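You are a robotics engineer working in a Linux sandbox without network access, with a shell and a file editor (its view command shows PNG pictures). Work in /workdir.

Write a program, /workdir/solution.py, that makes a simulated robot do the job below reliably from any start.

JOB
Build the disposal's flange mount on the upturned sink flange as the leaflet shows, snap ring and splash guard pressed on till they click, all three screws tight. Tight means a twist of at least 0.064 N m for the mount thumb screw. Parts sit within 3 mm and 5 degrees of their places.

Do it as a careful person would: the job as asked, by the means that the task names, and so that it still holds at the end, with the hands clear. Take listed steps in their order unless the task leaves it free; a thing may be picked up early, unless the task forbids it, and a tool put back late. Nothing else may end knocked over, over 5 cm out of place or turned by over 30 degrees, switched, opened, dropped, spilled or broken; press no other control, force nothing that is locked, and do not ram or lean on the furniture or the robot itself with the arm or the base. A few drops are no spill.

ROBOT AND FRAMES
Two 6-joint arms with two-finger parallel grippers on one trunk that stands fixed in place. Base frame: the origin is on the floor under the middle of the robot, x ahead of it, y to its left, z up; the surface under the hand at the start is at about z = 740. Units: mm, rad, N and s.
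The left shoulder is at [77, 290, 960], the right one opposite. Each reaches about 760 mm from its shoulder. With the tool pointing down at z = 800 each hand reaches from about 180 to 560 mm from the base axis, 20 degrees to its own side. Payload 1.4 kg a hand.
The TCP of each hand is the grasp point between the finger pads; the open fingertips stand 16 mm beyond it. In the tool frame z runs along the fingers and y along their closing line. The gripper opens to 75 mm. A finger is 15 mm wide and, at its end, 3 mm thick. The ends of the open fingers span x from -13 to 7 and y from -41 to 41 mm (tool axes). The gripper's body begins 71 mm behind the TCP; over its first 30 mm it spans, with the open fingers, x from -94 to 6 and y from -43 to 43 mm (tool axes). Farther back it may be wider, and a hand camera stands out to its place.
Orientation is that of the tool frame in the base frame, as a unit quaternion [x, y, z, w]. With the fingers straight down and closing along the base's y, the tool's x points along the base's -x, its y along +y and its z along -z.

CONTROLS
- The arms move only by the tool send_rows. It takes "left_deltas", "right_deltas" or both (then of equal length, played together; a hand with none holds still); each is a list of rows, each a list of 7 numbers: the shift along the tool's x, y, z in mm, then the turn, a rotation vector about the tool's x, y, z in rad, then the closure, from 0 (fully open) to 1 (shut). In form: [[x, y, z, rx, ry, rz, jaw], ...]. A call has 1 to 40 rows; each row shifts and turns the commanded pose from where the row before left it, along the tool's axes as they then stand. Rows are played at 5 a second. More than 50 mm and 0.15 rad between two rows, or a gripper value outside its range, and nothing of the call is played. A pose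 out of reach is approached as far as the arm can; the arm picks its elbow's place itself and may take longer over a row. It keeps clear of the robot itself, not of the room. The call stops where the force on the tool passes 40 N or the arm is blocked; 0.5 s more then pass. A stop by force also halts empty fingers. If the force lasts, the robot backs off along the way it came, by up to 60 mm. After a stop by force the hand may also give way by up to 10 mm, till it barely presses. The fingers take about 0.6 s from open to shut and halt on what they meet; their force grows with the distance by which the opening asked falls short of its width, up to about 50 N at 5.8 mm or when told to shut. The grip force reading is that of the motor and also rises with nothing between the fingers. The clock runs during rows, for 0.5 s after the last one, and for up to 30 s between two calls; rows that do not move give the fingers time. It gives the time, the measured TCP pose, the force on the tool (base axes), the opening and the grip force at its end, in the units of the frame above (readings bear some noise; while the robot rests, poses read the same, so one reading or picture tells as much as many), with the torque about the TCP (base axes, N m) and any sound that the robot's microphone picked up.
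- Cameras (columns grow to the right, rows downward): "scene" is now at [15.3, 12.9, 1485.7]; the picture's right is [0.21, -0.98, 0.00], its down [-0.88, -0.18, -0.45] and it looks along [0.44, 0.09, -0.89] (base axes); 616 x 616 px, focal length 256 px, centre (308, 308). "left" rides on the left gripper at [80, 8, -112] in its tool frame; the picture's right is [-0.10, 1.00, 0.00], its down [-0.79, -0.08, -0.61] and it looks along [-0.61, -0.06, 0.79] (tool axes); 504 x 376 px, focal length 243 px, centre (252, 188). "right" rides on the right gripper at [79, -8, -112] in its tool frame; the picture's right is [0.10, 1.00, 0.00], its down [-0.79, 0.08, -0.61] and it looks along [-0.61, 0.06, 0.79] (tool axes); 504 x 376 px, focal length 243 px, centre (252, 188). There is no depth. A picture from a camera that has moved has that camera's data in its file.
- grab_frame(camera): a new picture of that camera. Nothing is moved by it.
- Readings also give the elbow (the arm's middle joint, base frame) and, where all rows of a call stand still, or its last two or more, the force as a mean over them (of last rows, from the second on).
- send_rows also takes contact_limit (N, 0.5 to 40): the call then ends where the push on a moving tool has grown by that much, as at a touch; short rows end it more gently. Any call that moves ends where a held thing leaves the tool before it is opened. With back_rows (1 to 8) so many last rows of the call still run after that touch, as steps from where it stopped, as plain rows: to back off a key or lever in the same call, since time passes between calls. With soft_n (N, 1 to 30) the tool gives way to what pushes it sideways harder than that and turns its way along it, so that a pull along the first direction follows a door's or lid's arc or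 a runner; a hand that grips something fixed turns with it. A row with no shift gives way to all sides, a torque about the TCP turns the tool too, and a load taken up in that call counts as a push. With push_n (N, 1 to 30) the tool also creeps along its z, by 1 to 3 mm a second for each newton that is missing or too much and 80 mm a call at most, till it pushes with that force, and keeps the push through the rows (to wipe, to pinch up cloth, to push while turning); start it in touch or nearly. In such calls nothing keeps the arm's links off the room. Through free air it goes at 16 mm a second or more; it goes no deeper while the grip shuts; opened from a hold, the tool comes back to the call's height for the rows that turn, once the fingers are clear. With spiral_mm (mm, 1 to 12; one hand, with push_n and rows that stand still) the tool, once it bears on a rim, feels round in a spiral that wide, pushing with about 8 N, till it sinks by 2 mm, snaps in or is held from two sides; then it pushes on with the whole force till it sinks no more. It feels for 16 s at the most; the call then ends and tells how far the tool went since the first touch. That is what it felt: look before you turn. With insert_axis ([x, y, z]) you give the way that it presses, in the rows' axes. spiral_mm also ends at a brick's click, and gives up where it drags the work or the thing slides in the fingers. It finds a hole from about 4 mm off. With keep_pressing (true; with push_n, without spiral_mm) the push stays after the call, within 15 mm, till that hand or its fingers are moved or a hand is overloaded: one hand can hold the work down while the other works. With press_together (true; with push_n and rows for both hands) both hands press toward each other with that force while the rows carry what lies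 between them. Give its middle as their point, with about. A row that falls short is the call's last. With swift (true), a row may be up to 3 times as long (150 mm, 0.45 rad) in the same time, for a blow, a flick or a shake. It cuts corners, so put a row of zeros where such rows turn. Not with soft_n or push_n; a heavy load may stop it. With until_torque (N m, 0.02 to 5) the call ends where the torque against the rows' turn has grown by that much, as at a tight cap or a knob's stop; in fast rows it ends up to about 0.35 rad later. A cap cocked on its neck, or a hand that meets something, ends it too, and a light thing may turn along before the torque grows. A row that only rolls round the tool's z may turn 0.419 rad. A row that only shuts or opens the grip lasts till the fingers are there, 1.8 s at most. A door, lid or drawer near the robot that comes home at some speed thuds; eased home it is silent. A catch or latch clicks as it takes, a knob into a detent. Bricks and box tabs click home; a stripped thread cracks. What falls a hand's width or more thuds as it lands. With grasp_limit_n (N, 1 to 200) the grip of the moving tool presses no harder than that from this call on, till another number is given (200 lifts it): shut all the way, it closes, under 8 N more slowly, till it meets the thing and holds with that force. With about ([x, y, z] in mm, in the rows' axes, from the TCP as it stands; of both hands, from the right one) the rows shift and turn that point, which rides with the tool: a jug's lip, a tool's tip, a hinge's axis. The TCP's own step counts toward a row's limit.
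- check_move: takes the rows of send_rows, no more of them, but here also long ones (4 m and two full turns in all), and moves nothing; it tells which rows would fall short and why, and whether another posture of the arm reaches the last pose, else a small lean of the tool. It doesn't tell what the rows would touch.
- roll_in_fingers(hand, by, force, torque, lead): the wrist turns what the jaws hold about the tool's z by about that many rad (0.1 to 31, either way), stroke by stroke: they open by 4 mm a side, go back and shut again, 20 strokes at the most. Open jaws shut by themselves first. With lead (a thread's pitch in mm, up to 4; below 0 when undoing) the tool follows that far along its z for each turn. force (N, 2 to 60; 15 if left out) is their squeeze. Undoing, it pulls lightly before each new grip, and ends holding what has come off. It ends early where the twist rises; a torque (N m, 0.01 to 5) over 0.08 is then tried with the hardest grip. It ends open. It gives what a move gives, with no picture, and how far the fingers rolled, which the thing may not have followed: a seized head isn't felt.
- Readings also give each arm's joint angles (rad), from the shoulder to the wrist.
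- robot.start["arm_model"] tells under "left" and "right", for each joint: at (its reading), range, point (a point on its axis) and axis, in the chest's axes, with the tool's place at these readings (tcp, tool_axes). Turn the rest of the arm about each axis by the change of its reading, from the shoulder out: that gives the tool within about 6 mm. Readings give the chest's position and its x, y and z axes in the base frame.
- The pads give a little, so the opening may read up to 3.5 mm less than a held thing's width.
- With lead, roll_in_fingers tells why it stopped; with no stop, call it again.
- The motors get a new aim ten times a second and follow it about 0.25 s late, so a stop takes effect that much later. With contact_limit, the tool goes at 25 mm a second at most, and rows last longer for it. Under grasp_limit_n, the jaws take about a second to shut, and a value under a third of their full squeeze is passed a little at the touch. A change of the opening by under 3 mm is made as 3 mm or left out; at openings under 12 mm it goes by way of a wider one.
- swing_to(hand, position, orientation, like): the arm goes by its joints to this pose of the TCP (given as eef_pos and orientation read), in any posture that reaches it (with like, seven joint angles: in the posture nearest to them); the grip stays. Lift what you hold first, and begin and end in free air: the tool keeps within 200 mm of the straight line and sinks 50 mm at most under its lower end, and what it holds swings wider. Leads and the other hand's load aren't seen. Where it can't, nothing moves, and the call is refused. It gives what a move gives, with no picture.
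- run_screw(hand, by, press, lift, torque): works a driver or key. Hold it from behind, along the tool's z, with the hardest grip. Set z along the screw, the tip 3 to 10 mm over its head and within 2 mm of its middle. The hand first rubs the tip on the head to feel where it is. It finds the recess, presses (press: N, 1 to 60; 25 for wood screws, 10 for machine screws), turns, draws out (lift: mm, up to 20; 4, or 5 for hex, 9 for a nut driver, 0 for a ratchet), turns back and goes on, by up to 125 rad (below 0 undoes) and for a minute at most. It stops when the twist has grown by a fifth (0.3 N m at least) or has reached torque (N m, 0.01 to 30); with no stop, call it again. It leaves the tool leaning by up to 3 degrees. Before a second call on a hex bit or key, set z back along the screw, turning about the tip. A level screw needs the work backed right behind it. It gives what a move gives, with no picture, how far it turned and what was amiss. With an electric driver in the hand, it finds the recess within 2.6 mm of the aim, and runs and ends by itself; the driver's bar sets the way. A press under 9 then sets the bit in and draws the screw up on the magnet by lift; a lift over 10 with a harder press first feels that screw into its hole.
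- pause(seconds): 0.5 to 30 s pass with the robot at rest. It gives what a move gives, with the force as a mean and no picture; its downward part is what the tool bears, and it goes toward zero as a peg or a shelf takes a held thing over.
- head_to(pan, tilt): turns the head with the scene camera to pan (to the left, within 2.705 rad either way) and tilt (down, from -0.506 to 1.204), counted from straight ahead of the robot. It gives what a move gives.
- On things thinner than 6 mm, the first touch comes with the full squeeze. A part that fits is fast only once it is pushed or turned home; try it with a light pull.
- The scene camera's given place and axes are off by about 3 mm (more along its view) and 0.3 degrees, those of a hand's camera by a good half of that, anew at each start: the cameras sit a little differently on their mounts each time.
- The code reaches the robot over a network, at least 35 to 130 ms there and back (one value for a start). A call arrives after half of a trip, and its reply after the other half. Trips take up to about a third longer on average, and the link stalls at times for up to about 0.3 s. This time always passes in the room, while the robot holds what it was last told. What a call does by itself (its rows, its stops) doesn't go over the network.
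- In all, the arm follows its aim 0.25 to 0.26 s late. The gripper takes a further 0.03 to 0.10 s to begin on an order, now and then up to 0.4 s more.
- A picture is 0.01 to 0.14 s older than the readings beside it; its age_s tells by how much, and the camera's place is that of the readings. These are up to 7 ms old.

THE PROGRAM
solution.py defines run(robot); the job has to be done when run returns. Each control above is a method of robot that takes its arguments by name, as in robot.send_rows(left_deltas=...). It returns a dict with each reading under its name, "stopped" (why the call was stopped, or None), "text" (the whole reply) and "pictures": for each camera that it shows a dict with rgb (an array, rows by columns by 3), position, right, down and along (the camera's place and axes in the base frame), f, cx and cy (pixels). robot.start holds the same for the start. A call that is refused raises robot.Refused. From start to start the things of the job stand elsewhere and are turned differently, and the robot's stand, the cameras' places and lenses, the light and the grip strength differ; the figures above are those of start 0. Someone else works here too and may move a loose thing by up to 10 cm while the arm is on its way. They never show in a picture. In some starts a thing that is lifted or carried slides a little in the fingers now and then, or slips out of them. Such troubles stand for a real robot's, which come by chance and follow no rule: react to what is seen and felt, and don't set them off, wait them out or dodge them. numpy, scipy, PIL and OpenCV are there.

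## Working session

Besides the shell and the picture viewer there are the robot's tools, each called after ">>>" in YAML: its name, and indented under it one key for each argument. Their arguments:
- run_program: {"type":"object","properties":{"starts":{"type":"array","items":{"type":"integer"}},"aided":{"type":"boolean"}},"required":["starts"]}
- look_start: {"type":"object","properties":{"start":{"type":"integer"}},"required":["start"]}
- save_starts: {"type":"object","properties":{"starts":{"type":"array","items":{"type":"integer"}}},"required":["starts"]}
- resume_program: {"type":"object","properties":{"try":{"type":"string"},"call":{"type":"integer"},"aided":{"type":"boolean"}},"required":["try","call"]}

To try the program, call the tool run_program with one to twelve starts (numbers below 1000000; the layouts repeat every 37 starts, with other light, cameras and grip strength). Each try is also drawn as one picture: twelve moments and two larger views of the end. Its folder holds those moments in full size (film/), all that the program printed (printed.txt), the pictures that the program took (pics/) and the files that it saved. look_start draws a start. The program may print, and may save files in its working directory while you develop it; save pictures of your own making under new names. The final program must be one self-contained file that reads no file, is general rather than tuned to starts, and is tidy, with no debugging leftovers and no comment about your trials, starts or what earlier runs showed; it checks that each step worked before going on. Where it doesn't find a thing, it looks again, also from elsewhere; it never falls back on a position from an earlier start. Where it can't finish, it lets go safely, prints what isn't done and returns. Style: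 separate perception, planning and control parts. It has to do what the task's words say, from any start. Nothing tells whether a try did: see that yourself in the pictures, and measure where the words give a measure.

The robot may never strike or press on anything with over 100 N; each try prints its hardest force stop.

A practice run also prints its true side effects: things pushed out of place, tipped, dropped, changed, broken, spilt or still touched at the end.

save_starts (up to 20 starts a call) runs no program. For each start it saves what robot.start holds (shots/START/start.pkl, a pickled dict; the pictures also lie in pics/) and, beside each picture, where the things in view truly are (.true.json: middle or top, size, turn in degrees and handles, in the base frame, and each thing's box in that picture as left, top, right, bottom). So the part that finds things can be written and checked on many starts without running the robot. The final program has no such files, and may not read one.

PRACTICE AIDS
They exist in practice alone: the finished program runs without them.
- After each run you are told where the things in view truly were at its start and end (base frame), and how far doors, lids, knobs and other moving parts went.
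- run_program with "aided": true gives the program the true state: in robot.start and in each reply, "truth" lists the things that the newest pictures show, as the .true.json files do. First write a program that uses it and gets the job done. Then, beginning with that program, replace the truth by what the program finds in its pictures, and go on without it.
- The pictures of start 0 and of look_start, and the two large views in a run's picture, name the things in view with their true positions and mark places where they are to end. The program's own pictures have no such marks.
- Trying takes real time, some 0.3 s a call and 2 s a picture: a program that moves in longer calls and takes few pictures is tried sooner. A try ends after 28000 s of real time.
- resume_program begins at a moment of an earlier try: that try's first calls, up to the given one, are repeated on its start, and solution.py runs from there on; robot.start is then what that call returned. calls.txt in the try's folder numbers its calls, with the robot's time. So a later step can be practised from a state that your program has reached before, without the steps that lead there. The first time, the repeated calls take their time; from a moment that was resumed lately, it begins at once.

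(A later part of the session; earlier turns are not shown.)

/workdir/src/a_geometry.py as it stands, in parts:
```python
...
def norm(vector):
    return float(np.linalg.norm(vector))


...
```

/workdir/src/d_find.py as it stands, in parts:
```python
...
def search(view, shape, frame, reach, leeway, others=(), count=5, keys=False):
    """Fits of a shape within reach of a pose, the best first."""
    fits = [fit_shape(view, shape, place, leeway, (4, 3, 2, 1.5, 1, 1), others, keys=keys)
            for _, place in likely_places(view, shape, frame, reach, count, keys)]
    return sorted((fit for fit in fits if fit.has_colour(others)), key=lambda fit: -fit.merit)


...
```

```bash
cd /workdir; cat dev/devtools.py dev/lib.py dev/ed.py dev/s7.py dev/t8.py
```

```text
import pickle, sys, os, io, time, traceback
np.set_printoptions(precision=2, suppress=True, linewidth=250)
_out = open('out.txt', 'w')
SPY = [None]
def LOG(*a): print('%4d' % (SPY[0].n if SPY[0] else 0), *a, file=_out); _out.flush()
ORIGIN = {'upturned sink flange': (0, 0, -37), 'mounting ring': (0, -6.5, -8), 'backup ring': (0, 0, -6),
          'fiber gasket': (-8, 0, -8), 'snap ring': (-1, 0, -7.5), 'splash guard': (0, 0, -10.5), 'mount thumb screw': (0, 0, -25.5)}
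def true_frame(t): return level(*t['centre'], t['yaw'] * DEG) @ shift(*ORIGIN[t['name']])
def fmt(T): return '[%.1f %.1f %.1f | yaw %.1f tilt %.1f,%.1f]' % (*T[:3, 3], yaw_of(T if T[2, 2] > 0 else T @ DOWN) / DEG, *(T[:2, 2] * np.sign(T[2, 2]) / DEG))
def TRUE(name, rel=False):
    ts = SPY[0].truth or []; b = [t for t in ts if t['name'] == 'upturned sink flange']; o = []
    for t in ts:
        if t['name'].endswith(name):
            T = true_frame(t)
            if rel and b:
                T = inverse(true_frame(b[0])) @ T
                if norm(T[:2, 3]) > 120: continue
            o.append('(%.0f %.0f %.0f y%.0f t%d)' % (*T[:3, 3], yaw_of(T) / DEG, t['tilt']))
    return 'TRUE ' + ' '.join(o) if o else ''
class Spy:
    def __init__(s, robot): s.r = robot; s.start = robot.start; s.Refused = robot.Refused; s.n = 0; s.truth = None; s.clock = 0; SPY[0] = s
    def __getattr__(s, k):
        if k.startswith('__'): raise AttributeError(k)
        def call(**kw):
            s.n += 1
            try: d = getattr(s.r, k)(**kw)
            except s.Refused as e: LOG('   REFUSED', k, e); raise
            if k == 'grab_frame': s.truth = d.get('truth'); s.pic = list(d['pictures'].values())[0]
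            else:
                s.clock = d.get('clock', s.clock); s.last = d
                extra = [l for l in d['text'].split('\n') if not l.startswith(('clock', 'left_', 'right_', 'chest', 'head pan', 'left joints allow', 'right joints allow', 'stops so far', 'hardest press of base'))]
                if extra: LOG('   [t=%.0f %s %s]' % (s.clock, k, {a: b for a, b in kw.items() if a in ('until_torque', 'push_n', 'contact_limit')}), extra)
            return d
        return call
def KEEP(hand, view):
    s = SPY[0]; view.n = s.n
    pickle.dump(dict(png=cv2.imencode('.png', s.pic['rgb'])[1], pic={k: v for k, v in s.pic.items() if k != 'rgb'}, camera=view.camera, side=hand.side, opening=hand.opening, tool=hand.tool, joints=hand.joints, way=hand.way, truth=s.truth), open('p%04d.pkl' % s.n, 'wb'))
def SHOW(view, tag, items):
    names = {id(v): k for k, v in globals().items() if isinstance(v, Shape)}
    with open('shown.pkl', 'ab') as f: pickle.dump((view.n, tag, [(names[id(s)], T) for s, T in items]), f)
def _named(): return {k: v for k, v in globals().items() if isinstance(v, (Shape, Part))} | {k + str(i): p for k, v in globals().items() if isinstance(v, Part) for i, p in enumerate([*v.pinches, v.spare]) if p}
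def CHECKPOINT(job, name):
    ids = {id(v): k for k, v in _named().items()}; ids[id(SPY[0])] = 'robot'
    class P(pickle.Pickler):
        def persistent_id(self, o):
            if id(o) in ids: return ids[id(o)]
            if isinstance(o, type) and o.__name__ in globals() and globals()[o.__name__] is o and o.__module__ == __name__: return 'class ' + o.__name__
    with open('ck%04d.pkl' % SPY[0].n, 'wb') as f: P(f).dump((SPY[0].n, job))
    LOG('CHECKPOINT', name, 't=%.0f' % SPY[0].clock)
def RESTORE(robot, path):
    class U(pickle.Unpickler):
        def persistent_load(self, k): return robot if k == 'robot' else (_named() | globals())[k.split()[-1]]
    robot.n, job = U(open(path, 'rb')).load(); return job
import pickle, glob, sys, time, os
from PIL import Image
def LOG(*a): pass
for _f in sorted(glob.glob('/workdir/src/[a-y]_*.py')): exec(compile(open(_f).read(), _f, 'exec'))
np.set_printoptions(precision=2, suppress=True, linewidth=170)
def load(f):
    d = pickle.load(open(f, 'rb')); d['pic'] = list(d['pictures'].values())[0]; return d
def rundir(run): return run if run.startswith("/") else "/workdir/runs/" + run if os.path.isdir("/workdir/runs/" + run) else glob.glob("/workdir/runs/%s*" % run)[0]
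def kept(run, n):
    d = pickle.load(open('%s/p%04d.pkl' % (rundir(run), n), 'rb')); d['pic']['rgb'] = d['rgb'] = cv2.imdecode(d['png'], 1)
    d['view'] = View(d['pic'], d['camera'], d['side'], d['opening']); return d
def shown(run):
    o = []
    with open(rundir(run) + '/shown.pkl', 'rb') as f:
        while True:
            try: n, tag, items = pickle.load(f)
            except EOFError: return o
            o.append((n, tag, [(globals()[s], T) for s, T in items if s in globals()]))
def truth(d, name): return [t for t in d['truth'] or [] if t['name'].endswith(name)]
def overlay(view, rgb, items, sc=3, crop=True, size=None, dot=14):
    im = cv2.resize(rgb, None, fx=sc, fy=sc, interpolation=cv2.INTER_CUBIC); allp = [np.zeros((0, 2))]
    for k, (shape, frame, *o) in enumerate(items):
        rows, px, out = view.expect(shape, frame, *(o or [[(s, T) for j, (s, T, *_) in enumerate(items) if j != k]]))
        if shape is not BOARD or len(items) == 1: allp.append(px)
        for (u, v), r in zip(px, rows): cv2.circle(im, (int((u * sc - .5) * 16), int((v * sc - .5) * 16)), dot, (255, 0, 255) if not r[13] else (0, 255, 255), -1, cv2.LINE_AA, 4)
    px = np.vstack(allp)
    if crop and len(px):
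        a = np.maximum((px.min(0) - 20) * sc, 0).astype(int); b = ((px.max(0) + 20) * sc).astype(int); im = im[a[1]:b[1], a[0]:b[0]]
    if size: k = size / max(im.shape[:2]); im = cv2.resize(im, None, fx=k, fy=k, interpolation=cv2.INTER_AREA if k < 1 else cv2.INTER_CUBIC)
    return im
def sheet(ims, cols, out='/workdir/m.png', rot=True, labels=None):
    H = max(m.shape[0] for m in ims); W = max(m.shape[1] for m in ims)
    o = np.zeros((H * ((len(ims) + cols - 1) // cols), W * cols, 3), np.uint8)
    for i, m in enumerate(ims):
        m = np.ascontiguousarray(m[::-1, ::-1] if rot else m)
        if labels: cv2.putText(m, str(labels[i]), (3, 14), 0, 0.5, (255, 255, 0), 1, cv2.LINE_AA)
        o[(i // cols) * H:(i // cols) * H + m.shape[0], (i % cols) * W:(i % cols) * W + m.shape[1]] = m
    Image.fromarray(o).save(out)
ORIGIN = {'upturned sink flange': (0, 0, -37), 'mounting ring': (0, -6.5, -8), 'backup ring': (0, 0, -6),'fiber gasket': (-8, 0, -8), 'snap ring': (-1, 0, -7.5), 'splash guard': (0, 0, -10.5), 'mount thumb screw': (0, 0, -25.5)}
def true_frame(t): return level(*t['centre'], t['yaw'] * DEG) @ shift(*ORIGIN[t['name']])
def fmt(T): return '[%.1f %.1f %.1f | yaw %.1f tilt %.1f,%.1f]' % (*T[:3, 3], yaw_of(T if T[2, 2] > 0 else T @ DOWN) / DEG, *(T[:2, 2] * np.sign(T[2, 2]) / DEG))
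def rawview(pic, side, opening):
    return View(pic, pose(Rotation.from_matrix(np.c_[pic['right'], pic['down'], pic['along']]).as_matrix(), pic['position']), side, opening)
def restore(path):
    named = {k: v for k, v in globals().items() if isinstance(v, (Shape, Part))} | {k + str(i): p for k, v in globals().items() if isinstance(v, Part) for i, p in enumerate([*v.pinches, v.spare]) if p}
    class U(pickle.Unpickler):
        def persistent_load(self, k): return None if k == 'robot' else (named | globals())[k.split()[-1]]
    return U(open(path, 'rb')).load()[1]
def sub(f,a,b,n=1):
    f='/workdir/src/'+f if not f.startswith(('/','src','dev')) else f
    s=open(f).read(); assert s.count(a)>=1,(f,a); assert n==0 or s.count(a)==n,(f,a,s.count(a)); open(f,'w').write(s.replace(a,b))
def between(f,a,b,new):
    f='/workdir/src/'+f; s=open(f).read(); i=s.index(a); j=s.index(b,i) if b else len(s); open(f,'w').write(s[:i]+new+s[j:])
"""summary of a batch"""
import re,sys,glob
for f in sorted(glob.glob('runs/%s_start*/out.txt'%sys.argv[1])):
    print(f); name=''; att=[]
    for l in open(f):
        if 'CHECKPOINT' in l: name=l.split('CHECKPOINT')[1].split(' t=')[0].strip()
        if 'TROUBLE' in l or 'REFUSED' in l or ('heard' in l and 'snap' not in l) or ('stopped' in l and 'torque grew' not in l) or 'out of reach' in l: print('    ',name,':',l.strip()[:220])
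        m=re.search(r'goal (\S+) (\S+)',l)
        if m and float(m[2])>9: print('    ',name,':',l.strip())
        m=re.search(r'attempts (\d+)',l)
        if m: att.append(m[1])
    print('     attempts',' '.join(att))
exec(open('/workdir/dev/lib.py').read())
import json
ORIGIN['backup ring tray']=(0,0,0); ORIGIN['mounting ring tray']=(0,0,0)
rng=np.random.default_rng(int(sys.argv[1]))
for s in (range(int(sys.argv[1])%2,37,2) if len(sys.argv)==2 else map(int,sys.argv[2:])):
    t0=time.time(); d=pickle.load(open(f'shots/{s}/start.pkl','rb')); th={}
    for c in ('scene','left','right'):
        for t in json.load(open(f'shots/{s}/pics/000_{c}.true.json'))['things']: th[(t['name'],*t['centre'])]=t
    th=list(th.values()); T=lambda n:[true_frame(t) for t in th if t['name']==n]
    arms=[]
    for side in ('left','right'):
        k=Kinematics(d['arm_model'][side],np.array(d['chest position'])); arms.append(Arm(k,Calibration(k,np.eye(4))))
        if int(sys.argv[1])>1: arms[-1].calibration.values+=rng.normal(size=20)*Calibration.SPREAD*0.8; arms[-1].clearance+=4
    board=T('upturned sink flange')[0]
    trays=np.vstack([apply(f,[(x,y,0) for x in range(-125,126,5) for y in range(-165,166,5)])[:,:2] for n in ('backup ring tray','mounting ring tray') for f in T(n)])
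    for a in arms: a.work_over(trays)
    pull=plan_drag(arms,board,trays); board=shift(*pull)@board
    o='%2d pull %4d,%3d dL %d dR %d'%(s,*pull[:2],arms[0].distance(board[:3,3]),arms[1].distance(board[:3,3])); around=[(BOARD,board)]
    def lean_of(g): return -round(math.asin(g[2,0])/DEG)
    for part,n in zip(PARTS,('fiber gasket','backup ring','mounting ring','snap ring','mount thumb screw','splash guard')):
        arm=arms[0 if part in (FIBER_GASKET,BACKUP) else 1]
        if part is THUMB_SCREW: continue
        c,p,g,turned=Transfer(arm,part,[(BOARD,board)],around).plan(T(n)[0],[(board@level(0,0,part.lowest,y),c) for y,c in part.yaws()],True)
        if g is None: o+=' | %s NONE'%n[:3]; continue
        o+=' | %-26s'%('%s %4.1f l%d'%(n[:3],c,lean_of(g))+(' t%d'%(yaw_of(inverse(T(n)[0])@turned)/DEG) if turned is not None else '')+(' SPARE' if p is part.spare else '')+(' EDGE' if p.edgewise else '')) if part.spare else ' | %s %4.1f l%-3d'%(n[:3],c,lean_of(g))
        around.append((part.shape,board@shift(0,0,part.seat)))
    print(o,'t%.0f'%(time.time()-t0),flush=True)
```

```bash
cd /workdir; cat dev/t15.py; cat > dev/s9.py <<'EOF'
"""support of found parts: true / false"""
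import re,sys,glob,collections,numpy as np
st=collections.defaultdict(list)
for f in sorted(sum((glob.glob('runs/%s_start*/out.txt'%r) for r in sys.argv[1:]),[])):
    for l in open(f):
        m=re.search(r'(found|refit) ([a-z ]+) sup (\S+) (?:merit|first) (\S+).*?\[(\S+) (\S+) (\S+) \|.*?\](.*)',l)
        if not m: continue
        p=np.array([float(m[5]),float(m[6])]); ts=[np.array([float(a),float(b)]) for a,b in re.findall(r'\((\S+) (\S+) \S+ y',m[8])]
        ok=any(np.linalg.norm(p-t)<30 for t in ts)
        st[(m[1],m[2],ok)].append((float(m[3]),f.split('/')[1],l[:4],p.round()))
for k,v in sorted(st.items()):
    s=np.array([a[0] for a in v]); print(k,len(v),np.percentile(s,[0,2,10,50,90,100]).round(2))
    if not k[2]: print('     ',[(a,b[4:],c,list(map(int,d))) for a,b,c,d in sorted(v,key=lambda a:-a[0])[:8]])
    else: print('     ',[(a,b[4:],c,list(map(int,d))) for a,b,c,d in sorted(v,key=lambda a:a[0])[:4]])
EOF
python3 dev/s9.py 046 047
```

```text
"""replays the held fits"""
exec(open('/workdir/dev/lib.py').read())
from multiprocessing import Pool
cases=pickle.load(open('dev/held.pkl','rb'))+[dict(c,name='thumb screw',edge=False) for c in pickle.load(open('dev/screws.pkl','rb'))]; P={p.name:p for p in PARTS}; res={}
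groups={}
for c in cases: groups.setdefault((c['run'],c['k']),[]).append(c)
def one(g):
    out=[]; gripped=g[0]['gripped']; held=g[0]['held'] if g[0]['name']!='thumb screw' else gripped; shape=P[g[0]['name']].shape
    for c in g:
        d=kept(c['run'],c['n']); t=time.time()
        fit,slid=fit_held(d['view'],shape,d['tool'],held,gripped,[(BOARD,c['board'])] if c['board'] is not None else []); t=time.time()-t
        if fit.support>0.45: held=inverse(d['tool'])@fit.frame; gripped=held if slid else gripped
        if c['true'] is None: continue
        row=[]
        for F in (d['tool']@c['held'],d['tool']@held):
            rel=inverse(c['board'])@F
            e=apply(rel,(0,0,25.5))-c['true'] if shape is SCREW else (rel-c['true'])[:3,3]
            row.append([norm(e[:2]),abs(tilt_of(rel)/DEG-c['tilt']),e[2]])
        out.append((c,row,slid,fit.support,t))
    return out
with Pool(2) as p: R=sum(p.map(one,list(groups.values())),[])
for c,row,slid,sup,t in R:
    if norm(c['true'][:2] if c['name']=='thumb screw' else c['true'][:2,3])<200 and row[0][0]<15: res.setdefault(c['name']+(' edge' if c['edge'] else ''),[]).append(row)
    if slid or abs(row[1][1]-row[0][1])>2 or abs(row[1][0]-row[0][0])>1.5: print(c['run'],c['n'],c['name'],'slid' if slid else '','%.2f'%sup,np.array(row).round(1).tolist())
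for k,v in sorted(res.items()):
    v=np.array(v); print('%-20s %3d'%(k,len(v)),'xy',np.sqrt((v[...,0]**2).mean(0)),'max',v[...,0].max(0).round(1),'tilt',np.sqrt((v[...,1]**2).mean(0)).round(1),'max',v[...,1].max(0).round(1),'z',v[...,2].std(0))
print('time max',max(r[4] for r in R))
('found', 'backup ring', True) 96 [0.84 0.85 0.88 0.92 0.96 0.97]
      [(0.84, 'start17', '  29', [501, 305]), (0.84, 'start17', '  32', [501, 306]), (0.85, 'start24', '  29', [596, 368]), (0.86, 'start17', ' 178', [500, 306])]
('found', 'fiber gasket', True) 70 [0.6  0.64 0.68 0.78 0.84 0.91]
      [(0.6, 'start17', '  26', [318, 287]), (0.64, 'start17', '  99', [318, 288]), (0.64, 'start23', '  26', [451, 352]), (0.65, 'start17', ' 136', [316, 288])]
('found', 'mounting ring', True) 88 [0.63 0.68 0.77 0.86 0.89 0.91]
      [(0.63, 'start21', '  62', [481, -216]), (0.67, 'start18', '  60', [485, -170]), (0.68, 'start18', '  63', [482, -171]), (0.69, 'start18', '  66', [480, -171])]
('found', 'snap ring', False) 16 [0.55 0.55 0.56 0.6  0.66 0.67]
      [(0.67, 'start16', '  27', [465, 292]), (0.67, 'start23', '  26', [597, 358]), (0.66, 'start1', '  27', [602, 368]), (0.66, 'start16', '  26', [471, 292]), (0.66, 'start22', '  26', [589, 386]), (0.62, 'start13', '  30', [624, 333]), (0.61, 'start19', '  31', [588, 291]), (0.6, 'start11', '  59', [532, -352])]
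('found', 'snap ring', True) 103 [0.55 0.63 0.75 0.89 0.95 0.97]
      [(0.55, 'start21', ' 213', [299, -249]), (0.63, 'start29', ' 252', [224, -188]), (0.63, 'start29', ' 296', [224, -188]), (0.64, 'start14', ' 286', [322, -148])]
('found', 'splash guard', False) 1 [0.73 0.73 0.73 0.73 0.73 0.73]
      [(0.73, 'start13', '  65', [602, -355])]
('found', 'splash guard', True) 81 [0.65 0.72 0.81 0.88 0.92 0.93]
      [(0.65, 'start18', '  60', [436, -282]), (0.68, 'start21', '  59', [456, -355]), (0.74, 'start14', '  59', [513, -335]), (0.75, 'start28', '  64', [519, -279])]
('found', 'thumb screw', False) 19 [0.55 0.55 0.55 0.59 0.64 0.67]
      [(0.67, 'start16', '  63', [700, -388]), (0.66, 'start15', '  66', [700, -307]), (0.63, 'start16', '  66', [683, -394]), (0.62, 'start24', '  61', [536, -325]), (0.61, 'start16', '  65', [656, -380]), (0.6, 'start12', '  66', [667, -351]), (0.6, 'start16', '  66', [698, -364]), (0.6, 'start16', '  65', [670, -102])]
('found', 'thumb screw', True) 194 [0.64 0.71 0.77 0.88 0.92 0.95]
      [(0.64, 'start13', '  62', [530, -352]), (0.67, 'start21', '  59', [385, -357]), (0.7, 'start14', '  59', [443, -334]), (0.71, 'start18', '  63', [370, -280])]
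('refit', 'backup ring', False) 8 [0.11 0.11 0.11 0.56 0.93 0.94]
      [(0.94, 'start13', ' 170', [642, 316]), (0.93, 'start13', ' 167', [641, 316]), (0.92, 'start13', ' 179', [642, 317]), (0.91, 'start13', ' 183', [642, 316]), (0.2, 'start14', ' 154', [556, 366]), (0.11, 'start22', ' 193', [604, 379]), (0.11, 'start25', ' 122', [519, 359]), (0.11, 'start28', ' 159', [569, 393])]
('refit', 'backup ring', True) 86 [0.88 0.9  0.91 0.94 0.97 0.97]
      [(0.88, 'start17', ' 190', [500, 308]), (0.89, 'start25', ' 151', [530, 409]), (0.9, 'start17', ' 183', [501, 307]), (0.9, 'start23', ' 122', [612, 339])]
('refit', 'fiber gasket', False) 2 [0.64 0.64 0.64 0.64 0.65 0.65]
      [(0.65, 'start13', ' 126', [440, 301]), (0.64, 'start13', ' 118', [440, 302])]
('refit', 'fiber gasket', True) 80 [0.63 0.66 0.7  0.8  0.84 0.87]
      [(0.63, 'start17', ' 104', [321, 288]), (0.65, 'start16', '  85', [277, 194]), (0.66, 'start13', ' 114', [439, 301]), (0.67, 'start17', ' 107', [321, 288])]
('refit', 'mounting ring', True) 90 [0.66 0.7  0.72 0.79 0.85 0.88]
      [(0.66, 'start21', ' 168', [478, -216]), (0.69, 'start21', ' 171', [478, -216]), (0.7, 'start21', ' 177', [478, -216]), (0.7, 'start22', ' 273', [558, -186])]
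('refit', 'snap ring', True) 81 [0.28 0.47 0.67 0.79 0.86 0.9 ]
      [(0.28, 'start29', ' 279', [230, -192]), (0.3, 'start29', ' 234', [229, -192]), (0.58, 'start21', ' 228', [296, -249]), (0.62, 'start23', ' 235', [364, -127])]
('refit', 'splash guard', True) 65 [0.76 0.78 0.8  0.86 0.91 0.93]
      [(0.76, 'start20', ' 890', [469, -281]), (0.78, 'start15', ' 882', [473, -305]), (0.78, 'start25', ' 879', [473, -316]), (0.8, 'start5', ' 929', [532, -387])]
('refit', 'thumb screw', False) 6 [0.43 0.43 0.44 0.5  0.52 0.53]
      [(0.53, 'start16', ' 641', [641, -106]), (0.52, 'start16', ' 617', [637, -109]), (0.51, 'start16', ' 638', [638, -114]), (0.5, 'start16', ' 613', [642, -115]), (0.44, 'start16', ' 623', [636, -110]), (0.43, 'start16', ' 649', [641, -106])]
('refit', 'thumb screw', True) 206 [0.73 0.77 0.8  0.88 0.92 0.95]
      [(0.73, 'start21', ' 663', [382, -359]), (0.75, 'start21', ' 456', [332, -360]), (0.76, 'start23', ' 707', [487, -260]), (0.77, 'start15', ' 333', [309, -291])]
```

```bash
cd /workdir; time python3 dev/t15.py 2>&1 | tail -70
```

```text
044_start7 151 backup ring  0.94 [[3.1, 0.1, -2.0], [0.3, 0.5, -0.6]]
044_start7 153 backup ring  0.97 [[2.9, 1.1, -1.8], [1.1, 0.0, -0.1]]
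046_start1 129 fiber gasket slid 0.78 [[4.0, 3.3, -1.9], [4.0, 3.4, -1.8]]
046_start1 150 fiber gasket  0.83 [[1.6, 1.5, -0.8], [3.6, 2.9, -1.0]]
046_start1 174 fiber gasket  0.83 [[2.4, 1.4, -0.8], [4.3, 2.6, -1.0]]
046_start14 364 snap ring  0.39 [[0.6, 6.2, 0.2], [0.5, 0.7, 0.3]]
046_start20 94 fiber gasket slid 0.80 [[2.9, 1.7, -0.7], [3.0, 1.9, -0.7]]
046_start5 134 fiber gasket  0.72 [[4.4, 2.4, -0.9], [2.8, 1.2, -1.0]]
046_start5 154 fiber gasket  0.70 [[2.2, 1.6, -2.1], [0.5, 0.2, -2.0]]
047_start17 375 snap ring slid 0.69 [[0.6, 1.0, 0.7], [1.2, 6.0, -6.5]]
047_start24 276 snap ring slid 0.81 [[0.7, 0.3, -0.1], [0.3, 0.5, -0.5]]
047_start28 362 snap ring slid 0.72 [[1.0, 7.2, 1.3], [1.9, 3.7, -3.7]]
047_start28 369 snap ring slid 0.71 [[1.5, 0.2, 0.2], [1.3, 0.5, 0.4]]
047_start28 386 snap ring slid 0.67 [[0.7, 0.4, 0.3], [1.6, 6.2, -3.2]]
047_start29 95 fiber gasket slid 0.75 [[8.6, 1.9, 0.7], [5.2, 2.8, -1.1]]
047_start29 109 fiber gasket  0.70 [[5.9, 0.2, -0.3], [2.5, 2.3, -0.4]]
047_start29 121 fiber gasket  0.73 [[5.9, 0.4, -1.1], [2.7, 2.1, -1.2]]
047_start29 124 fiber gasket  0.81 [[1.7, 0.7, -0.0], [5.1, 2.7, -0.4]]
047_start22 457 thumb screw  0.88 [[1.4, 2.2, 8.0], [0.2, 0.1, 0.7]]
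047_start22 467 thumb screw  0.89 [[3.1, 0.2, 8.6], [1.2, 1.1, 0.6]]
047_start22 497 thumb screw slid 0.92 [[8.3, 13.8, 6.8], [2.7, 9.5, -1.7]]
047_start22 500 thumb screw  0.71 [[13.0, 15.8, 5.7], [1.0, 0.2, -1.6]]
047_start22 509 thumb screw  0.96 [[15.2, 26.8, 4.1], [0.7, 1.4, -0.9]]
047_start22 517 thumb screw  0.90 [[13.6, 27.2, 4.3], [1.4, 1.2, -0.8]]
047_start22 523 thumb screw  0.95 [[14.5, 21.7, 5.0], [1.4, 1.9, -0.8]]
047_start22 528 thumb screw  0.88 [[14.6, 29.3, 4.0], [0.5, 2.0, -0.9]]
047_start22 531 thumb screw  0.92 [[13.7, 29.3, 4.9], [1.1, 1.7, -0.7]]
047_start23 350 thumb screw  0.65 [[3.1, 0.6, 0.6], [4.1, 2.9, 1.0]]
047_start23 551 thumb screw  0.74 [[4.2, 1.0, 0.6], [5.3, 4.0, 1.5]]
047_start27 394 thumb screw slid 0.68 [[2.8, 0.6, 0.7], [2.3, 3.2, 1.8]]
backup ring          113 xy [0.84 0.71] max [3.1 1.8] tilt [0.4 0.4] max [1.5 0.9] z [0.43 0.36]
fiber gasket         102 xy [0.78 0.73] max [1.8 1.6] tilt [0.4 0.4] max [1.  0.9] z [0.48 0.43]
fiber gasket edge     41 xy [3.19 2.93] max [8.6 5.2] tilt [2.  2.2] max [3.5 3.7] z [0.87 0.91]
mounting ring        128 xy [1.51 1.43] max [10.6 10.6] tilt [0.4 0.4] max [1. 1.] z [0.46 0.37]
snap ring             87 xy [1.34 1.27] max [3.2 2.7] tilt [1.2 0.9] max [7.2 6.2] z [0.58 0.77]
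snap ring edge        48 xy [1.49 1.53] max [2.5 2.7] tilt [0.7 1.1] max [2.5 6. ] z [0.51 1.13]
splash guard         113 xy [0.9  0.91] max [2.8 3. ] tilt [0.4 0.4] max [0.9 0.9] z [0.53 0.45]
thumb screw          255 xy [2.9  2.12] max [14.6  5.9] tilt [4.  1.6] max [29.3  9.5] z [1.28 0.63]
time max 1.7780001163482666
real	1m52.877s
user	3m26.744s
sys	0m4.953s
```

```bash
cd /workdir; grep -n "TROUBLE\|CHECKPOINT\|slid: \|attempts" runs/047_start22/out.txt | head -60; sed -n '/put in screw 1/,$p' runs/047_start22/out.txt | cut -c1-230 | head -120
```

```text
1:   0 CHECKPOINT look round with the left hand t=0
21:  32 CHECKPOINT look round with the right hand t=49
50:  65 CHECKPOINT find the front of the board t=100
53:  65 CHECKPOINT put on the fiber gasket t=100
86: 139    attempts 1
89: 145 CHECKPOINT put on the backup ring t=195
109: 179 TROUBLE the left hand was stopped move
116: 193 TROUBLE the backup ring is no longer where it was pick
152: 256    attempts 1
155: 262 CHECKPOINT put on the mounting ring t=349
191: 319    attempts 1
195: 324 CHECKPOINT put on the snap ring t=424
220: 363    attempts 1
224: 368 CHECKPOINT press the snap ring home t=478
255: 424 CHECKPOINT put in screw 1 t=552
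341: 531    attempts 2
345: 536 TROUBLE the thumb screw does not sit in its place mount_screw
351: 547 CHECKPOINT tighten screw 1 t=715
363: 557 TROUBLE a thumb screw's head is not between the fingers tighten
377: 574 TROUBLE a thumb screw's head is not between the fingers tighten
390: 589 TROUBLE a thumb screw's head is not between the fingers tighten
404: 606 TROUBLE a thumb screw's head is not between the fingers tighten
 424 CHECKPOINT put in screw 1 t=552
 424    pull [0. 0. 0.]
 424    lug 210.0 turn 0.0
 424    ring to go 0.0
 424    pull [0. 0. 0.]
 431       found thumb screw sup 0.94 merit 0.94 [362.1 -308.6 748.1 | yaw -0.0 tilt -0.7,0.1] TRUE (344 -306 748 y-93 t0) (394 -309 748 y-93 t0) (444 -312 748 y-93 t0)
 431    plan right 0.04581160969013398 [0.0 -1.0 55.5 | yaw -90.0 tilt -0.0,0.0] turned False
 436       refit thumb screw sup 0.87 first 0.87 share 1.00 [363.6 -308.9 747.6 | yaw 0.0 tilt -0.2,0.5] TRUE (344 -306 748 y-93 t0) (394 -309 748 y-93 t0) (444 -312 748 y-93 t0)
 439       refit thumb screw sup 0.92 first 0.92 share 1.00 [363.5 -308.1 749.2 | yaw 0.0 tilt -0.1,0.9] TRUE (344 -306 748 y-93 t0) (394 -309 748 y-93 t0) (444 -312 748 y-93 t0)
 441       settle 0 miss [-1.28  0.05 -0.68] f [-0.6 -0.3  0.5] sag [ 1.12 -1.16 -1.47 -1.18  0.7  -0.59]
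 443       settle 1 miss [-0.69 -0.84 -0.37] f [-0.8 -0.5  0.8] sag [ 2.23 -2.23 -0.76 -2.74 -0.07  0.21]
 445       settle 2 miss [0.02 0.39 0.1 ] f [ 0.  -1.1  0.9] sag [ 1.26 -2.26 -0.38 -3.09 -0.9   1.35]
 447       refit thumb screw sup 0.90 first 0.90 share 1.00 [363.4 -308.1 749.8 | yaw 0.0 tilt -0.0,1.3] TRUE (344 -306 748 y-93 t0) (394 -309 748 y-93 t0) (444 -312 748 y-93 t0)
 447    before grip miss [ 0.29 -0.15  0.46]
 448    gripped 18.5
 452       held thumb screw open 18.1 sup 0.52 slid [-2.41  0.01 -0.98 -0.25 -2.92  0.  ] 
 452    goal 29.999999999999996 0.0
 457       held thumb screw open 18.1 sup 0.59 slid [ 2.13  1.27  0.48 -1.37  2.67  0.  ] TRUE (-47 -31 78 y136 t4)
 457       board sup 0.97 merit 0.94 [427.2 60.0 740.0 | yaw -8.0 tilt -0.0,-0.3] TRUE (405 60 740 y-7 t0)
 457       lugs sup 0.71 key 0.71 rival 0.23 n 1 [-0.5 -0.6 40.1 | yaw 0.5 tilt 0.0,-0.0] TRUE (-1 -1 40 y0 t0)
 459       settle 0 miss [0.78 0.12 3.48] f [0.3 0.3 2.2] sag [ -0.     0.45   9.85 -10.64  -2.26  -0.04]
 461       settle 1 miss [1.51 0.15 3.2 ] f [0.2 0.3 2.4] sag [ 0.26  4.44  8.39 -9.55 -4.11  0.91]
 463       settle 2 miss [-0.2   0.16  3.33] f [1.1 0.6 3.6] sag [  1.15   5.96  10.62 -13.03  -2.08   1.64]
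 465       settle 3 miss [-0.79  1.08  3.2 ] f [-0.3  1.2  4.7] sag [  0.67   8.06  11.53 -14.57  -1.26   0.16]
 467       held thumb screw open 18.1 sup 0.65 slid [-0.11 -1.77 -0.19 -0.39 -0.1   0.  ] TRUE (-52 -26 56 y136 t3)
 467       track sup 0.94 share 0.68 key 0.99 [427.1 59.8 739.4 | yaw -7.9 tilt -0.0,-0.3] TRUE (405 60 740 y-7 t0)
 467       lugs sup 0.71 key 0.66 rival 0.23 n 1 [-0.4 -0.8 40.1 | yaw 0.4 tilt 0.0,-0.0] TRUE (-1 -1 40 y0 t0)
 467    over [-3.6 -3.4 64.1 | yaw -0.0 tilt 1.2,2.9] f [-0.1 -0.3  4.3]
 469       settle 0 miss [0.49 0.85 4.26] f [0.3 0.7 5.9] sag [ -1.16  18.04   7.16 -12.12  -4.96  -0.08]
 471       settle 1 miss [ 1.66 -0.76  3.95] f [-0.9  1.8  8.7] sag [ -0.05  18.84  12.53 -18.41  -6.49   0.05]
 473       settle 2 miss [ 1.26 -1.03  3.58] f [-0.2  0.1  7.7] sag [ -0.07  19.81  15.26 -22.49  -9.14   0.8 ]
 475       settle 3 miss [-2.08  0.6  -1.97] f [0.2 1.2 5.4] sag [ -0.84  17.37  17.08 -24.11  -7.54  -0.13]
 477       held thumb screw open 18.1 sup 0.61 slid [-1.92 -2.94 -0.01  1.43 -2.48  0.  ] TRUE (-56 -28 50 y136 t7)
 477       track sup 0.94 share 0.68 key 0.99 [427.2 60.1 739.6 | yaw -7.9 tilt -0.0,-0.4] TRUE (405 60 740 y-7 t0)
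 477       lugs sup 0.76 key 0.74 rival 0.23 n 1 [-0.2 -0.7 40.1 | yaw 0.6 tilt 0.0,-0.0] TRUE (0 -0 40 y0 t0)
 477    over [-0.5 -3.9 57.3 | yaw -0.1 tilt 1.4,2.5] f [0.3 1.1 5.4]
 479       settle 0 miss [ 1.3  -0.61  3.13] f [0.1 1.7 7.5] sag [ -2.03  16.97  17.79 -25.   -13.6   -2.19]
 481       settle 1 miss [ 0.29  0.13 -2.63] f [1.2 2.5 6.6] sag [ -1.28  13.83  18.78 -23.82 -12.42  -2.87]
 483       settle 2 miss [-1.89 -0.73 -2.61] f [0.4 0.8 4.5] sag [ -0.6   12.05  18.89 -24.88  -9.28  -1.85]
 485       settle 3 miss [ 0.09 -0.23 -3.03] f [1.5 1.5 5.3] sag [ -0.63  10.97  16.56 -21.86  -9.64  -0.21]
 487       held thumb screw open 18.1 sup 0.63 slid [-0.6  -1.45 -0.92  1.39 -0.59  0.  ] TRUE (-55 -29 50 y136 t11)
 487       track sup 0.95 share 0.68 key 0.99 [426.6 60.1 739.3 | yaw -7.9 tilt 0.0,-0.3] TRUE (405 60 740 y-7 t0)
 487       lugs sup 0.76 key 0.69 rival 0.23 n 1 [0.1 -0.5 40.1 | yaw 0.7 tilt 0.0,-0.0] TRUE (0 -0 40 y1 t0)
 487    over [1.1 2.1 57.7 | yaw 0.3 tilt 0.0,-2.1] f [1.1 1.1 5.6]
 489       settle 0 miss [-0.03 -0.51 -2.43] f [1.1 0.9 3.7] sag [  1.19   8.27  14.03 -18.32  -6.94   0.76]
 491       settle 1 miss [-1.29  0.54 -2.36] f [0.2 0.5 3.1] sag [  1.41   6.03  14.29 -17.75  -3.77   0.75]
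 493       settle 2 miss [-0.91 -0.39 -2.54] f [-0.1 -0.1  3.4] sag [  1.9    5.22  12.55 -16.12  -1.97   1.07]
 495       settle 3 miss [-0.81  0.01 -2.55] f [-0.8  0.   0.8] sag [  2.29   4.08  11.37 -14.73  -0.15   2.56]
 497       held thumb screw open 18.1 sup 0.68 slid [-2.43 -1.79 -0.66  0.1  -2.99  0.  ] TRUE (-58 -26 50 y135 t17)
 497       track sup 0.95 share 0.67 key 0.99 [427.0 59.7 739.6 | yaw -8.0 tilt -0.0,-0.3] TRUE (405 60 740 y-7 t0)
 497       lugs sup 0.79 key 0.76 rival 0.23 n 1 [0.1 -0.6 40.1 | yaw 0.7 tilt 0.0,-0.0] TRUE (0 -0 40 y1 t0)
 497    over [0.0 -3.0 56.4 | yaw 0.1 tilt -1.5,2.8] f [-0.2 -0.7  1.3]
 500       held thumb screw open 18.1 sup 0.52 slid [ 2.36 -0.75  0.05  0.88  3.01  0.  ] TRUE (-56 -28 48 y134 t23)
 500       track sup 0.96 share 0.69 key 0.99 [426.5 60.2 739.4 | yaw -7.8 tilt 0.0,-0.3] TRUE (405 60 740 y-7 t0)
 500       lugs sup 0.72 key 0.61 rival 0.23 n 1 [0.2 -0.5 40.1 | yaw 0.5 tilt -0.0,-0.0] TRUE (0 -0 40 y1 t0)
 500    over [1.5 9.5 54.4 | yaw -0.0 tilt 1.0,-7.1] f [0.9 1.3 4.2]
 503       settle 0 miss [-0.55  0.11 -2.82] f [ 0.2 -0.1 -0.7] sag [ 2.77  1.08  8.11 -9.43  2.6   1.08]
 505       settle 1 miss [-0.39 -1.14 -1.28] f [0.2 0.4 0.8] sag [ 2.56  2.    4.09 -7.01  1.48  2.31]
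 507       settle 2 miss [ 0.25  0.24 -0.91] f [0.9 0.3 1.3] sag [ 2.27  1.33  3.93 -5.99  0.76  1.81]
 509       held thumb screw open 18.1 sup 0.47 slid [ 2.33  1.51  0.19 -0.9   3.01  0.  ] TRUE (-64 -21 54 y133 t30)
 509       track sup 0.94 share 0.68 key 0.99 [427.3 59.7 739.9 | yaw -8.0 tilt -0.0,-0.3] TRUE (405 60 740 y-7 t0)
 509       lugs sup 0.79 key 0.78 rival 0.23 n 1 [0.2 -0.5 40.1 | yaw 0.7 tilt 0.0,-0.0] TRUE (0 -0 40 y1 t0)
 509    over [0.7 -0.6 57.7 | yaw 0.0 tilt -0.8,-3.1] f [0.8 0.1 0.2]
 511       settle 0 miss [-0.72  0.98 -0.11] f [ 0.6 -0.2  1.1] sag [ 1.13 -1.4   8.48 -9.56  2.41  4.72]
 513       settle 1 miss [-1.03 -0.57 -0.88] f [0.3 1.  0.3] sag [ 0.68 -0.8   5.92 -8.1   2.42  2.96]
 515       settle 2 miss [ 0.07 -0.52  0.44] f [-0.7 -1.   0.3] sag [ 0.8   2.77  0.34 -3.62  2.05  2.52]
 517       held thumb screw open 18.1 sup 0.45 slid [-2.04 -0.39 -0.29  0.18 -2.6   0.  ] TRUE (-63 -20 56 y133 t33)
 517       track sup 0.93 share 0.67 key 0.99 [427.1 59.8 739.8 | yaw -7.9 tilt 0.0,-0.2] TRUE (405 60 740 y-7 t0)
 517       lugs sup 0.76 key 0.76 rival 0.23 n 1 [0.2 -0.6 40.1 | yaw 0.5 tilt 0.0,-0.0] TRUE (0 -0 40 y1 t0)
 517    over [-2.0 -5.7 60.9 | yaw 0.1 tilt 1.5,5.6] f [ 0.6 -0.4  0. ]
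 519       settle 0 miss [ 0.23 -0.79 -0.34] f [-0.5  0.5  1.1] sag [ 2.89  0.31  3.77 -7.48  3.89  3.04]
 521       settle 1 miss [ 0.26  0.23 -0.2 ] f [2.2 1.6 0.3] sag [ 3.04  1.12  2.04 -5.17  3.95  2.25]
 523       held thumb screw open 18.1 sup 0.50 slid [ 2.06 -0.    0.07  0.11  2.69  0.  ] TRUE (-62 -22 54 y133 t27)
 523       track sup 0.94 share 0.69 key 0.99 [427.0 59.9 739.9 | yaw -7.9 tilt -0.0,-0.3] TRUE (405 60 740 y-7 t0)
 523       lugs sup 0.76 key 0.64 rival 0.23 n 1 [0.1 -0.5 40.1 | yaw 0.6 tilt 0.0,-0.0] TRUE (0 -0 40 y1 t0)
 523    over [-0.4 2.0 58.6 | yaw -0.1 tilt 0.0,-5.3] f [0.6 0.4 0.2]
 525       settle 0 miss [ 0.02  0.06 -0.65] f [ 1.5  1.8 -0.5] sag [ 1.96 -0.7   2.97 -4.93  1.83  0.9 ]
 526       sway [-0.4 -0.4 -0.6]
 528       held thumb screw open 18.1 sup 0.58 slid [-0.08 -0.86 -0.14  0.6  -0.07 -0.  ] TRUE (-65 -21 54 y132 t32)
 528       track sup 0.92 share 0.65 key 0.99 [427.4 59.7 740.0 | yaw -7.9 tilt -0.1,-0.3] TRUE (405 60 740 y-7 t0)
 528       lugs sup 0.81 key 0.81 rival 0.23 n 1 [0.2 -0.6 40.1 | yaw 0.6 tilt 0.0,-0.0] TRUE (0 -0 40 y1 t0)
 528    over [-0.8 -4.6 58.5 | yaw -0.1 tilt 0.3,2.7] f [0.6 0.1 0.4]
 531       held thumb screw open 18.1 sup 0.53 slid [-0.48 -0.59 -0.27  0.62 -0.56 -0.  ] TRUE (-64 -22 42 y133 t30)
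 531       track sup 0.92 share 0.65 key 0.99 [427.2 59.4 740.0 | yaw -8.0 tilt -0.1,-0.3] TRUE (405 60 740 y-7 t0)
 531       lugs sup 0.84 key 0.83 rival 0.23 n 1 [0.2 -0.6 40.1 | yaw 0.7 tilt 0.0,-0.0] TRUE (0 -0 40 y1 t0)
 531    over [-0.1 -3.2 47.4 | yaw -0.2 tilt -0.0,0.7] f [0.3 0.8 0.9]
 531    attempts 2
 536       board sup 0.96 merit 0.90 [427.2 59.3 739.9 | yaw -7.9 tilt 0.0,-0.2] TRUE (405 60 740 y-7 t0)
 536       lugs sup 0.48 key 0.40 rival 0.30 n 17 [0.2 -0.4 40.1 | yaw 0.6 tilt -0.0,-0.0] TRUE (0 -0 40 y1 t0)
 536       mounted thumb screw sup 0.37 share 0.84 [-48.2 -29.0 44.8 | yaw -149.4 tilt 1.8,-0.0] TRUE (-66 -22 28 y134 t47)
 536 TROUBLE the thumb screw does not sit in its place mount_screw
 542       board sup 0.91 merit 0.91 [429.3 59.6 739.9 | yaw -7.6 tilt -0.1,0.1] TRUE (405 60 740 y-7 t0)
 545       board sup 0.91 merit 0.91 [428.6 58.9 740.0 | yaw -7.5 tilt -0.0,0.2] TRUE (405 60 740 y-7 t0)
 547       board sup 0.91 merit 0.91 [429.0 58.8 740.2 | yaw -7.5 tilt -0.1,0.2] TRUE (405 60 740 y-7 t0)
 547       lugs sup 0.60 key 0.52 rival 0.38 n 17 [-0.4 0.1 40.0 | yaw 0.2 tilt -0.0,0.0] TRUE (0 -0 40 y1 t0)
 547       mounted thumb screw sup 0.51 share 0.85 [-48.5 -27.9 48.7 | yaw -149.8 tilt 0.5,1.3] TRUE (-66 -22 28 y134 t47)
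 547 CHECKPOINT tighten screw 1 t=715
 547    lug 210.0 turn 0.0
 547    ring to go 0.0
 547    strokes left 0 27
 552       board sup 0.96 merit 0.92 [428.1 59.1 740.1 | yaw -7.6 tilt 0.0,-0.1] TRUE (405 60 740 y-7 t0)
 552       lugs sup 0.61 key 0.56 rival 0.24 n 17 [-0.1 -0.6 40.1 | yaw 0.8 tilt -0.0,-0.0] TRUE (0 -0 40 y1 t0)
 552       mounted thumb screw sup 0.42 share 0.82 [-48.7 -29.6 46.7 | yaw -149.2 tilt -0.9,-0.9] TRUE (-66 -22 28 y134 t47)
 554       settle 0 miss [-0.36 -0.07 -0.75] f [0.9 0.5 1.1] sag [-0.67 -1.93  0.85 -1.86 -0.29 -3.96]
 556       track sup 0.97 share 0.64 key 0.97 [428.4 59.5 740.3 | yaw -7.5 tilt -0.1,-0.2] TRUE (405 60 740 y-7 t0)
 556       lugs sup 0.58 key 0.52 rival 0.28 n 17 [-0.1 -0.7 40.1 | yaw 0.8 tilt -0.1,-0.0] TRUE (0 -0 40 y1 t0)
 556       mounted thumb screw sup 0.43 share 0.86 [-48.4 -29.2 48.1 | yaw -149.2 tilt -0.5,0.4] TRUE (-66 -22 28 y134 t47)
 556    before stroke miss [0.48 0.47 0.9 ] fix [0. 0. 0.]
 557 TROUBLE a thumb screw's head is not between the fingers tighten
 562       board sup 0.92 merit 0.92 [429.5 59.3 739.9 | yaw -7.4 tilt -0.2,0.2] TRUE (405 60 740 y-7 t0)
 562    lug 210.0 turn 0.0
 562    ring to go 0.0
 562    strokes left 0 27
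 567       board sup 0.96 merit 0.92 [427.7 58.8 740.3 | yaw -7.5 tilt -0.1,-0.0] TRUE (405 60 740 y-7 t0)
 567       lugs sup 0.61 key 0.56 rival 0.24 n 17 [-0.1 -0.6 40.0 | yaw 0.8 tilt -0.0,-0.0] TRUE (0 -0 40 y1 t0)
 567       mounted thumb screw sup 0.46 share 0.84 [-48.6 -28.9 47.9 | yaw -149.2 tilt -0.4,0.5] TRUE (-66 -22 28 y134 t47)
 569       settle 0 miss [-1.57 -0.16  0.67] f [ 0.5  0.4 -0.1] sag [-1.2   1.79 -0.93 -3.09  1.62  1.78]
 571       settle 1 miss [-0.23  0.73 -1.15] f [-0.5  0.1  0.5] sag [-0.51  1.98 -3.47 -0.85  2.09  2.18]
 573       track sup 0.95 share 0.65 key 0.97 [428.1 59.2 740.0 | yaw -7.5 tilt -0.0,-0.0] TRUE (405 60 740 y-7 t0)
 573       lugs sup 0.55 key 0.48 rival 0.28 n 17 [0.1 -0.7 40.1 | yaw 0.6 tilt -0.0,0.0] TRUE (0 -0 40 y1 t0)
```

```bash
cd /workdir; sed -n '/put on the snap ring/,/press the snap/p' runs/047_start28/out.txt | cut -c1-200 | grep -v "settle" | head -70;  sed -n '/put on the snap ring/,$p' runs/047_start29/out.txt | cut -c1-200 | grep -v "settle" | head -70
```

```text
 311 CHECKPOINT put on the snap ring t=409
 311    pull [0. 0. 0.]
 315       found snap ring sup 0.85 merit 0.85 [321.7 -127.1 752.3 | yaw -0.0 tilt -1.3,-0.4] TRUE (321 -114 752 y-159 t1)
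 315       profile 312 peak 0.03 rival 0.02
 318       found snap ring sup 0.75 merit 0.75 [323.0 -127.6 753.1 | yaw 0.0 tilt -1.3,-0.3] TRUE (321 -114 752 y-159 t1)
 318       profile 68 peak 0.09 rival 0.03
 321       found snap ring sup 0.82 merit 0.82 [322.0 -126.3 752.2 | yaw -0.0 tilt -1.4,0.3] TRUE (321 -114 752 y-159 t1)
 321       profile 68 peak 0.09 rival 0.05
 324       found snap ring sup 0.86 merit 0.86 [321.6 -128.1 752.8 | yaw 0.0 tilt -0.9,-0.1] TRUE (321 -114 752 y-159 t1)
 324       profile 73 peak 0.18 rival 0.12
 327       found snap ring sup 0.77 merit 0.77 [321.2 -126.1 752.7 | yaw -0.0 tilt -1.4,0.2] TRUE (321 -114 752 y-159 t1)
 327       profile 199 peak 0.28 rival 0.17
 327    plan right 1.8723812320062887 [46.6 -0.4 23.2 | yaw 90.0 tilt -0.0,-9.9] turned False
 332       refit snap ring sup 0.80 first 0.80 share 1.00 [321.8 -125.7 752.6 | yaw -161.0 tilt -1.2,-0.2] TRUE (321 -114 752 y-159 t1)
 335       refit snap ring sup 0.75 first 0.75 share 0.92 [322.6 -126.1 751.8 | yaw -161.0 tilt -1.3,0.2] TRUE (321 -114 752 y-159 t1)
 341       refit snap ring sup 0.71 first 0.71 share 0.86 [322.4 -125.9 751.7 | yaw -161.0 tilt -1.4,0.3] TRUE (321 -114 752 y-159 t1)
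 341    before grip miss [ 0.62  0.03 -0.28]
 342    gripped 2.9
 346       held snap ring open 2.9 sup 0.85 slid [-1.84  0.3  -0.25 -0.09 -0.15  1.63] 
 346    goal 0.0 0.6930461955164022
 351       held snap ring open 2.9 sup 0.64 slid [-1.7  -0.15 -0.4  -0.33  0.07  1.58] TRUE (1 1 102 y1 t1)
 351       board sup 0.95 merit 0.85 [424.4 55.9 740.4 | yaw -87.6 tilt 0.0,-0.2] TRUE (425 68 740 y-88 t0)
 359       held snap ring open 2.9 sup 0.75 slid [-1.77  0.03 -0.13 -0.07 -0.05  1.61] TRUE (0 1 78 y1 t1)
 359       track sup 0.91 share 0.52 key 0.88 [424.3 55.4 740.2 | yaw -87.6 tilt 0.0,-0.0] TRUE (425 68 740 y-88 t0)
 359    over [-0.1 0.1 78.1 | yaw -0.3 tilt -0.1,-0.1] f [0.5 0.  0.7]
 362       free fit taken 0.39 0.55
 362       held snap ring open 2.9 sup 0.55 slid [-3.23  1.45 -0.65 -5.23 -7.15  1.79] TRUE (-0 -0 64 y1 t1)
 362       track sup 0.96 share 0.57 key 0.98 [424.8 55.4 740.5 | yaw -87.7 tilt -0.1,-0.1] TRUE (425 68 740 y-88 t0)
 362    over [-1.0 -0.0 64.8 | yaw 0.6 tilt 4.8,-6.6] f [0.2 0.3 0.4]
 365    goal 300.0 12.243861216184953
 369       held snap ring open 2.9 sup 0.67 slid [-2.69  0.95  0.23  1.13  0.64  2.42] TRUE (1 -0 96 y-59 t10)
 369       board sup 0.96 merit 0.85 [424.1 55.3 740.2 | yaw -87.5 tilt 0.0,-0.1] TRUE (425 68 740 y-88 t0)
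 375       held snap ring open 2.9 sup 0.88 slid [-1.8   0.05 -0.08  0.09 -0.11  1.61] TRUE (0 -1 76 y-58 t0)
 375       track sup 0.80 share 0.65 key 0.73 [425.1 55.6 740.3 | yaw -87.7 tilt -0.1,0.1] TRUE (425 68 740 y-88 t0)
 375    over [1.7 -0.8 77.0 | yaw 1.2 tilt 0.5,-0.6] f [ 0.  -0.7 -0.3]
 383       held snap ring open 2.9 sup 0.75 slid [-1.8   0.06 -0.05  0.1  -0.11  1.61] TRUE (0 1 76 y-59 t1)
 383       track sup 0.77 share 0.55 key 0.63 [424.7 55.5 740.6 | yaw -87.7 tilt -0.0,0.1] TRUE (425 68 740 y-88 t0)
 383    over [0.1 0.4 76.5 | yaw -0.1 tilt -0.1,-0.2] f [-1.1 -0.2  0.4]
 386       held snap ring open 2.9 sup 0.44 slid [-2.02  0.21 -0.33 -0.18 -0.55  1.73] TRUE (0 -0 66 y-59 t1)
 386       track sup 0.89 share 0.65 key 0.91 [425.1 55.9 740.4 | yaw -87.7 tilt -0.1,-0.1] TRUE (425 68 740 y-88 t0)
 386    over [0.8 -0.5 66.5 | yaw 0.1 tilt -0.2,-0.1] f [-0.1  0.9  0.7]
 386    attempts 1
 391       board sup 0.95 merit 0.95 [424.4 55.3 740.4 | yaw -87.7 tilt 0.1,-0.1] TRUE (425 68 740 y-88 t0)
 391       lugs sup 0.68 key 0.60 rival 0.23 n 1 [0.0 -1.1 40.0 | yaw 119.8 tilt 0.0,-0.0] TRUE (1 -1 40 y0 t0)
 391       mounted snap ring sup 0.70 share 0.33 [-0.1 -0.0 57.6 | yaw -60.0 tilt -0.5,-0.7] TRUE (0 1 58 y-59 t0)
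 391 CHECKPOINT press the snap ring home t=516
 222 CHECKPOINT put on the snap ring t=298
 222    pull [0. 0. 0.]
 226       found snap ring sup 0.76 merit 0.70 [228.9 -189.4 750.1 | yaw 0.0 tilt 3.4,-2.0] TRUE (232 -184 752 y-97 t1)
 226       profile 57 peak 0.01 rival 0.01
 229       found snap ring sup 0.65 merit 0.65 [224.0 -187.7 747.6 | yaw 0.0 tilt 1.8,-0.3] TRUE (232 -184 752 y-97 t1)
 229       profile 180 peak 0.26 rival 0.01
 229    plan right 3.7493022178404263 [45.6 0.0 22.0 | yaw 180.0 tilt 0.0,-0.0] turned False
 230       bow 40
 234       refit snap ring sup 0.30 first 0.21 share 0.66 [229.2 -191.8 749.2 | yaw -179.9 tilt 0.0,-3.9] TRUE (232 -184 752 y-97 t1)
 234 TROUBLE the snap ring is no longer where it was pick
 243       board sup 0.90 merit 0.90 [313.6 70.8 740.0 | yaw -99.4 tilt 0.2,-0.1] TRUE (317 77 740 y81 t0)
 243    pull [0. 0. 0.]
 249       found snap ring sup 0.96 merit 0.86 [224.6 -190.9 753.9 | yaw -0.0 tilt -0.7,0.2] TRUE (232 -184 752 y-97 t1)
 249       profile 51 peak 0.02 rival 0.01
 252       found snap ring sup 0.63 merit 0.63 [223.9 -187.7 747.7 | yaw -0.0 tilt 1.7,-0.4] TRUE (232 -184 752 y-97 t1)
 252       profile 180 peak 0.21 rival 0.02
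 252       bow 40
 255       bow 80
 258       found snap ring sup 0.86 merit 0.86 [224.5 -192.1 754.4 | yaw 0.0 tilt -1.1,-0.3] TRUE (232 -184 752 y-97 t1)
 258       profile 180 peak 0.21 rival 0.18
 258       bow 100
 259    [t=364 send_rows {}] ['the right forearm leant on something, up to 19 N', 'stopped in row 20 (right hand): the arm was blocked (forearm on something outside); the commanded pose is now the mea
 260 TROUBLE the right hand was stopped swing
 261    [t=366 send_rows {}] ['the right forearm leant on something, up to 19 N']
 262    [t=369 send_rows {}] ['the right forearm leant on something, up to 21 N']
 266       board sup 0.89 merit 0.89 [313.4 71.2 739.9 | yaw -99.4 tilt 0.3,-0.2] TRUE (317 77 740 y81 t0)
 266    pull [0. 0. 0.]
 271       found snap ring sup 0.75 merit 0.69 [229.1 -190.4 750.0 | yaw -0.0 tilt 3.3,-2.1] TRUE (232 -184 752 y-97 t1)
 271       profile 58 peak 0.01 rival 0.00
 274       found snap ring sup 0.64 merit 0.64 [224.0 -187.8 747.7 | yaw 0.0 tilt 1.8,-0.2] TRUE (232 -184 752 y-97 t1)
 274       profile 180 peak 0.25 rival 0.01
 274    plan right 3.7727150858843563 [45.6 0.0 22.0 | yaw 180.0 tilt 0.0,-0.0] turned False
 275       bow 40
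 279       refit snap ring sup 0.28 first 0.20 share 0.65 [229.9 -192.0 748.5 | yaw -179.9 tilt -0.4,-4.2] TRUE (232 -184 752 y-97 t1)
 279 TROUBLE the snap ring is no longer where it was pick
 287       board sup 0.90 merit 0.90 [313.3 71.1 740.0 | yaw -99.5 tilt 0.2,-0.1] TRUE (317 77 740 y81 t0)
 287    pull [0. 0. 0.]
 293       found snap ring sup 0.95 merit 0.86 [224.8 -190.9 753.8 | yaw 0.0 tilt -0.6,0.2] TRUE (232 -184 752 y-97 t1)
 293       profile 124 peak 0.02 rival 0.02
 296       found snap ring sup 0.63 merit 0.63 [223.9 -187.8 747.9 | yaw 0.0 tilt 1.8,-0.1] TRUE (232 -184 752 y-97 t1)
 296       profile 180 peak 0.21 rival 0.02
 296       bow 40
 299       bow 80
 302       found snap ring sup 0.87 merit 0.87 [224.4 -191.7 754.7 | yaw 0.0 tilt -1.1,-0.5] TRUE (232 -184 752 y-97 t1)
 302       profile 180 peak 0.21 rival 0.19
 302       bow 100
 303    [t=441 send_rows {}] ['the right forearm leant on something, up to 17 N', 'stopped in row 20 (right hand): the arm was blocked (forearm on something outside); the commanded pose is now the mea
 304 TROUBLE the right hand was stopped swing
 305    [t=443 send_rows {}] ['the right forearm leant on something, up to 19 N']
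 306    [t=445 send_rows {}] ['the right forearm leant on something, up to 20 N']
 306 END t=445
```

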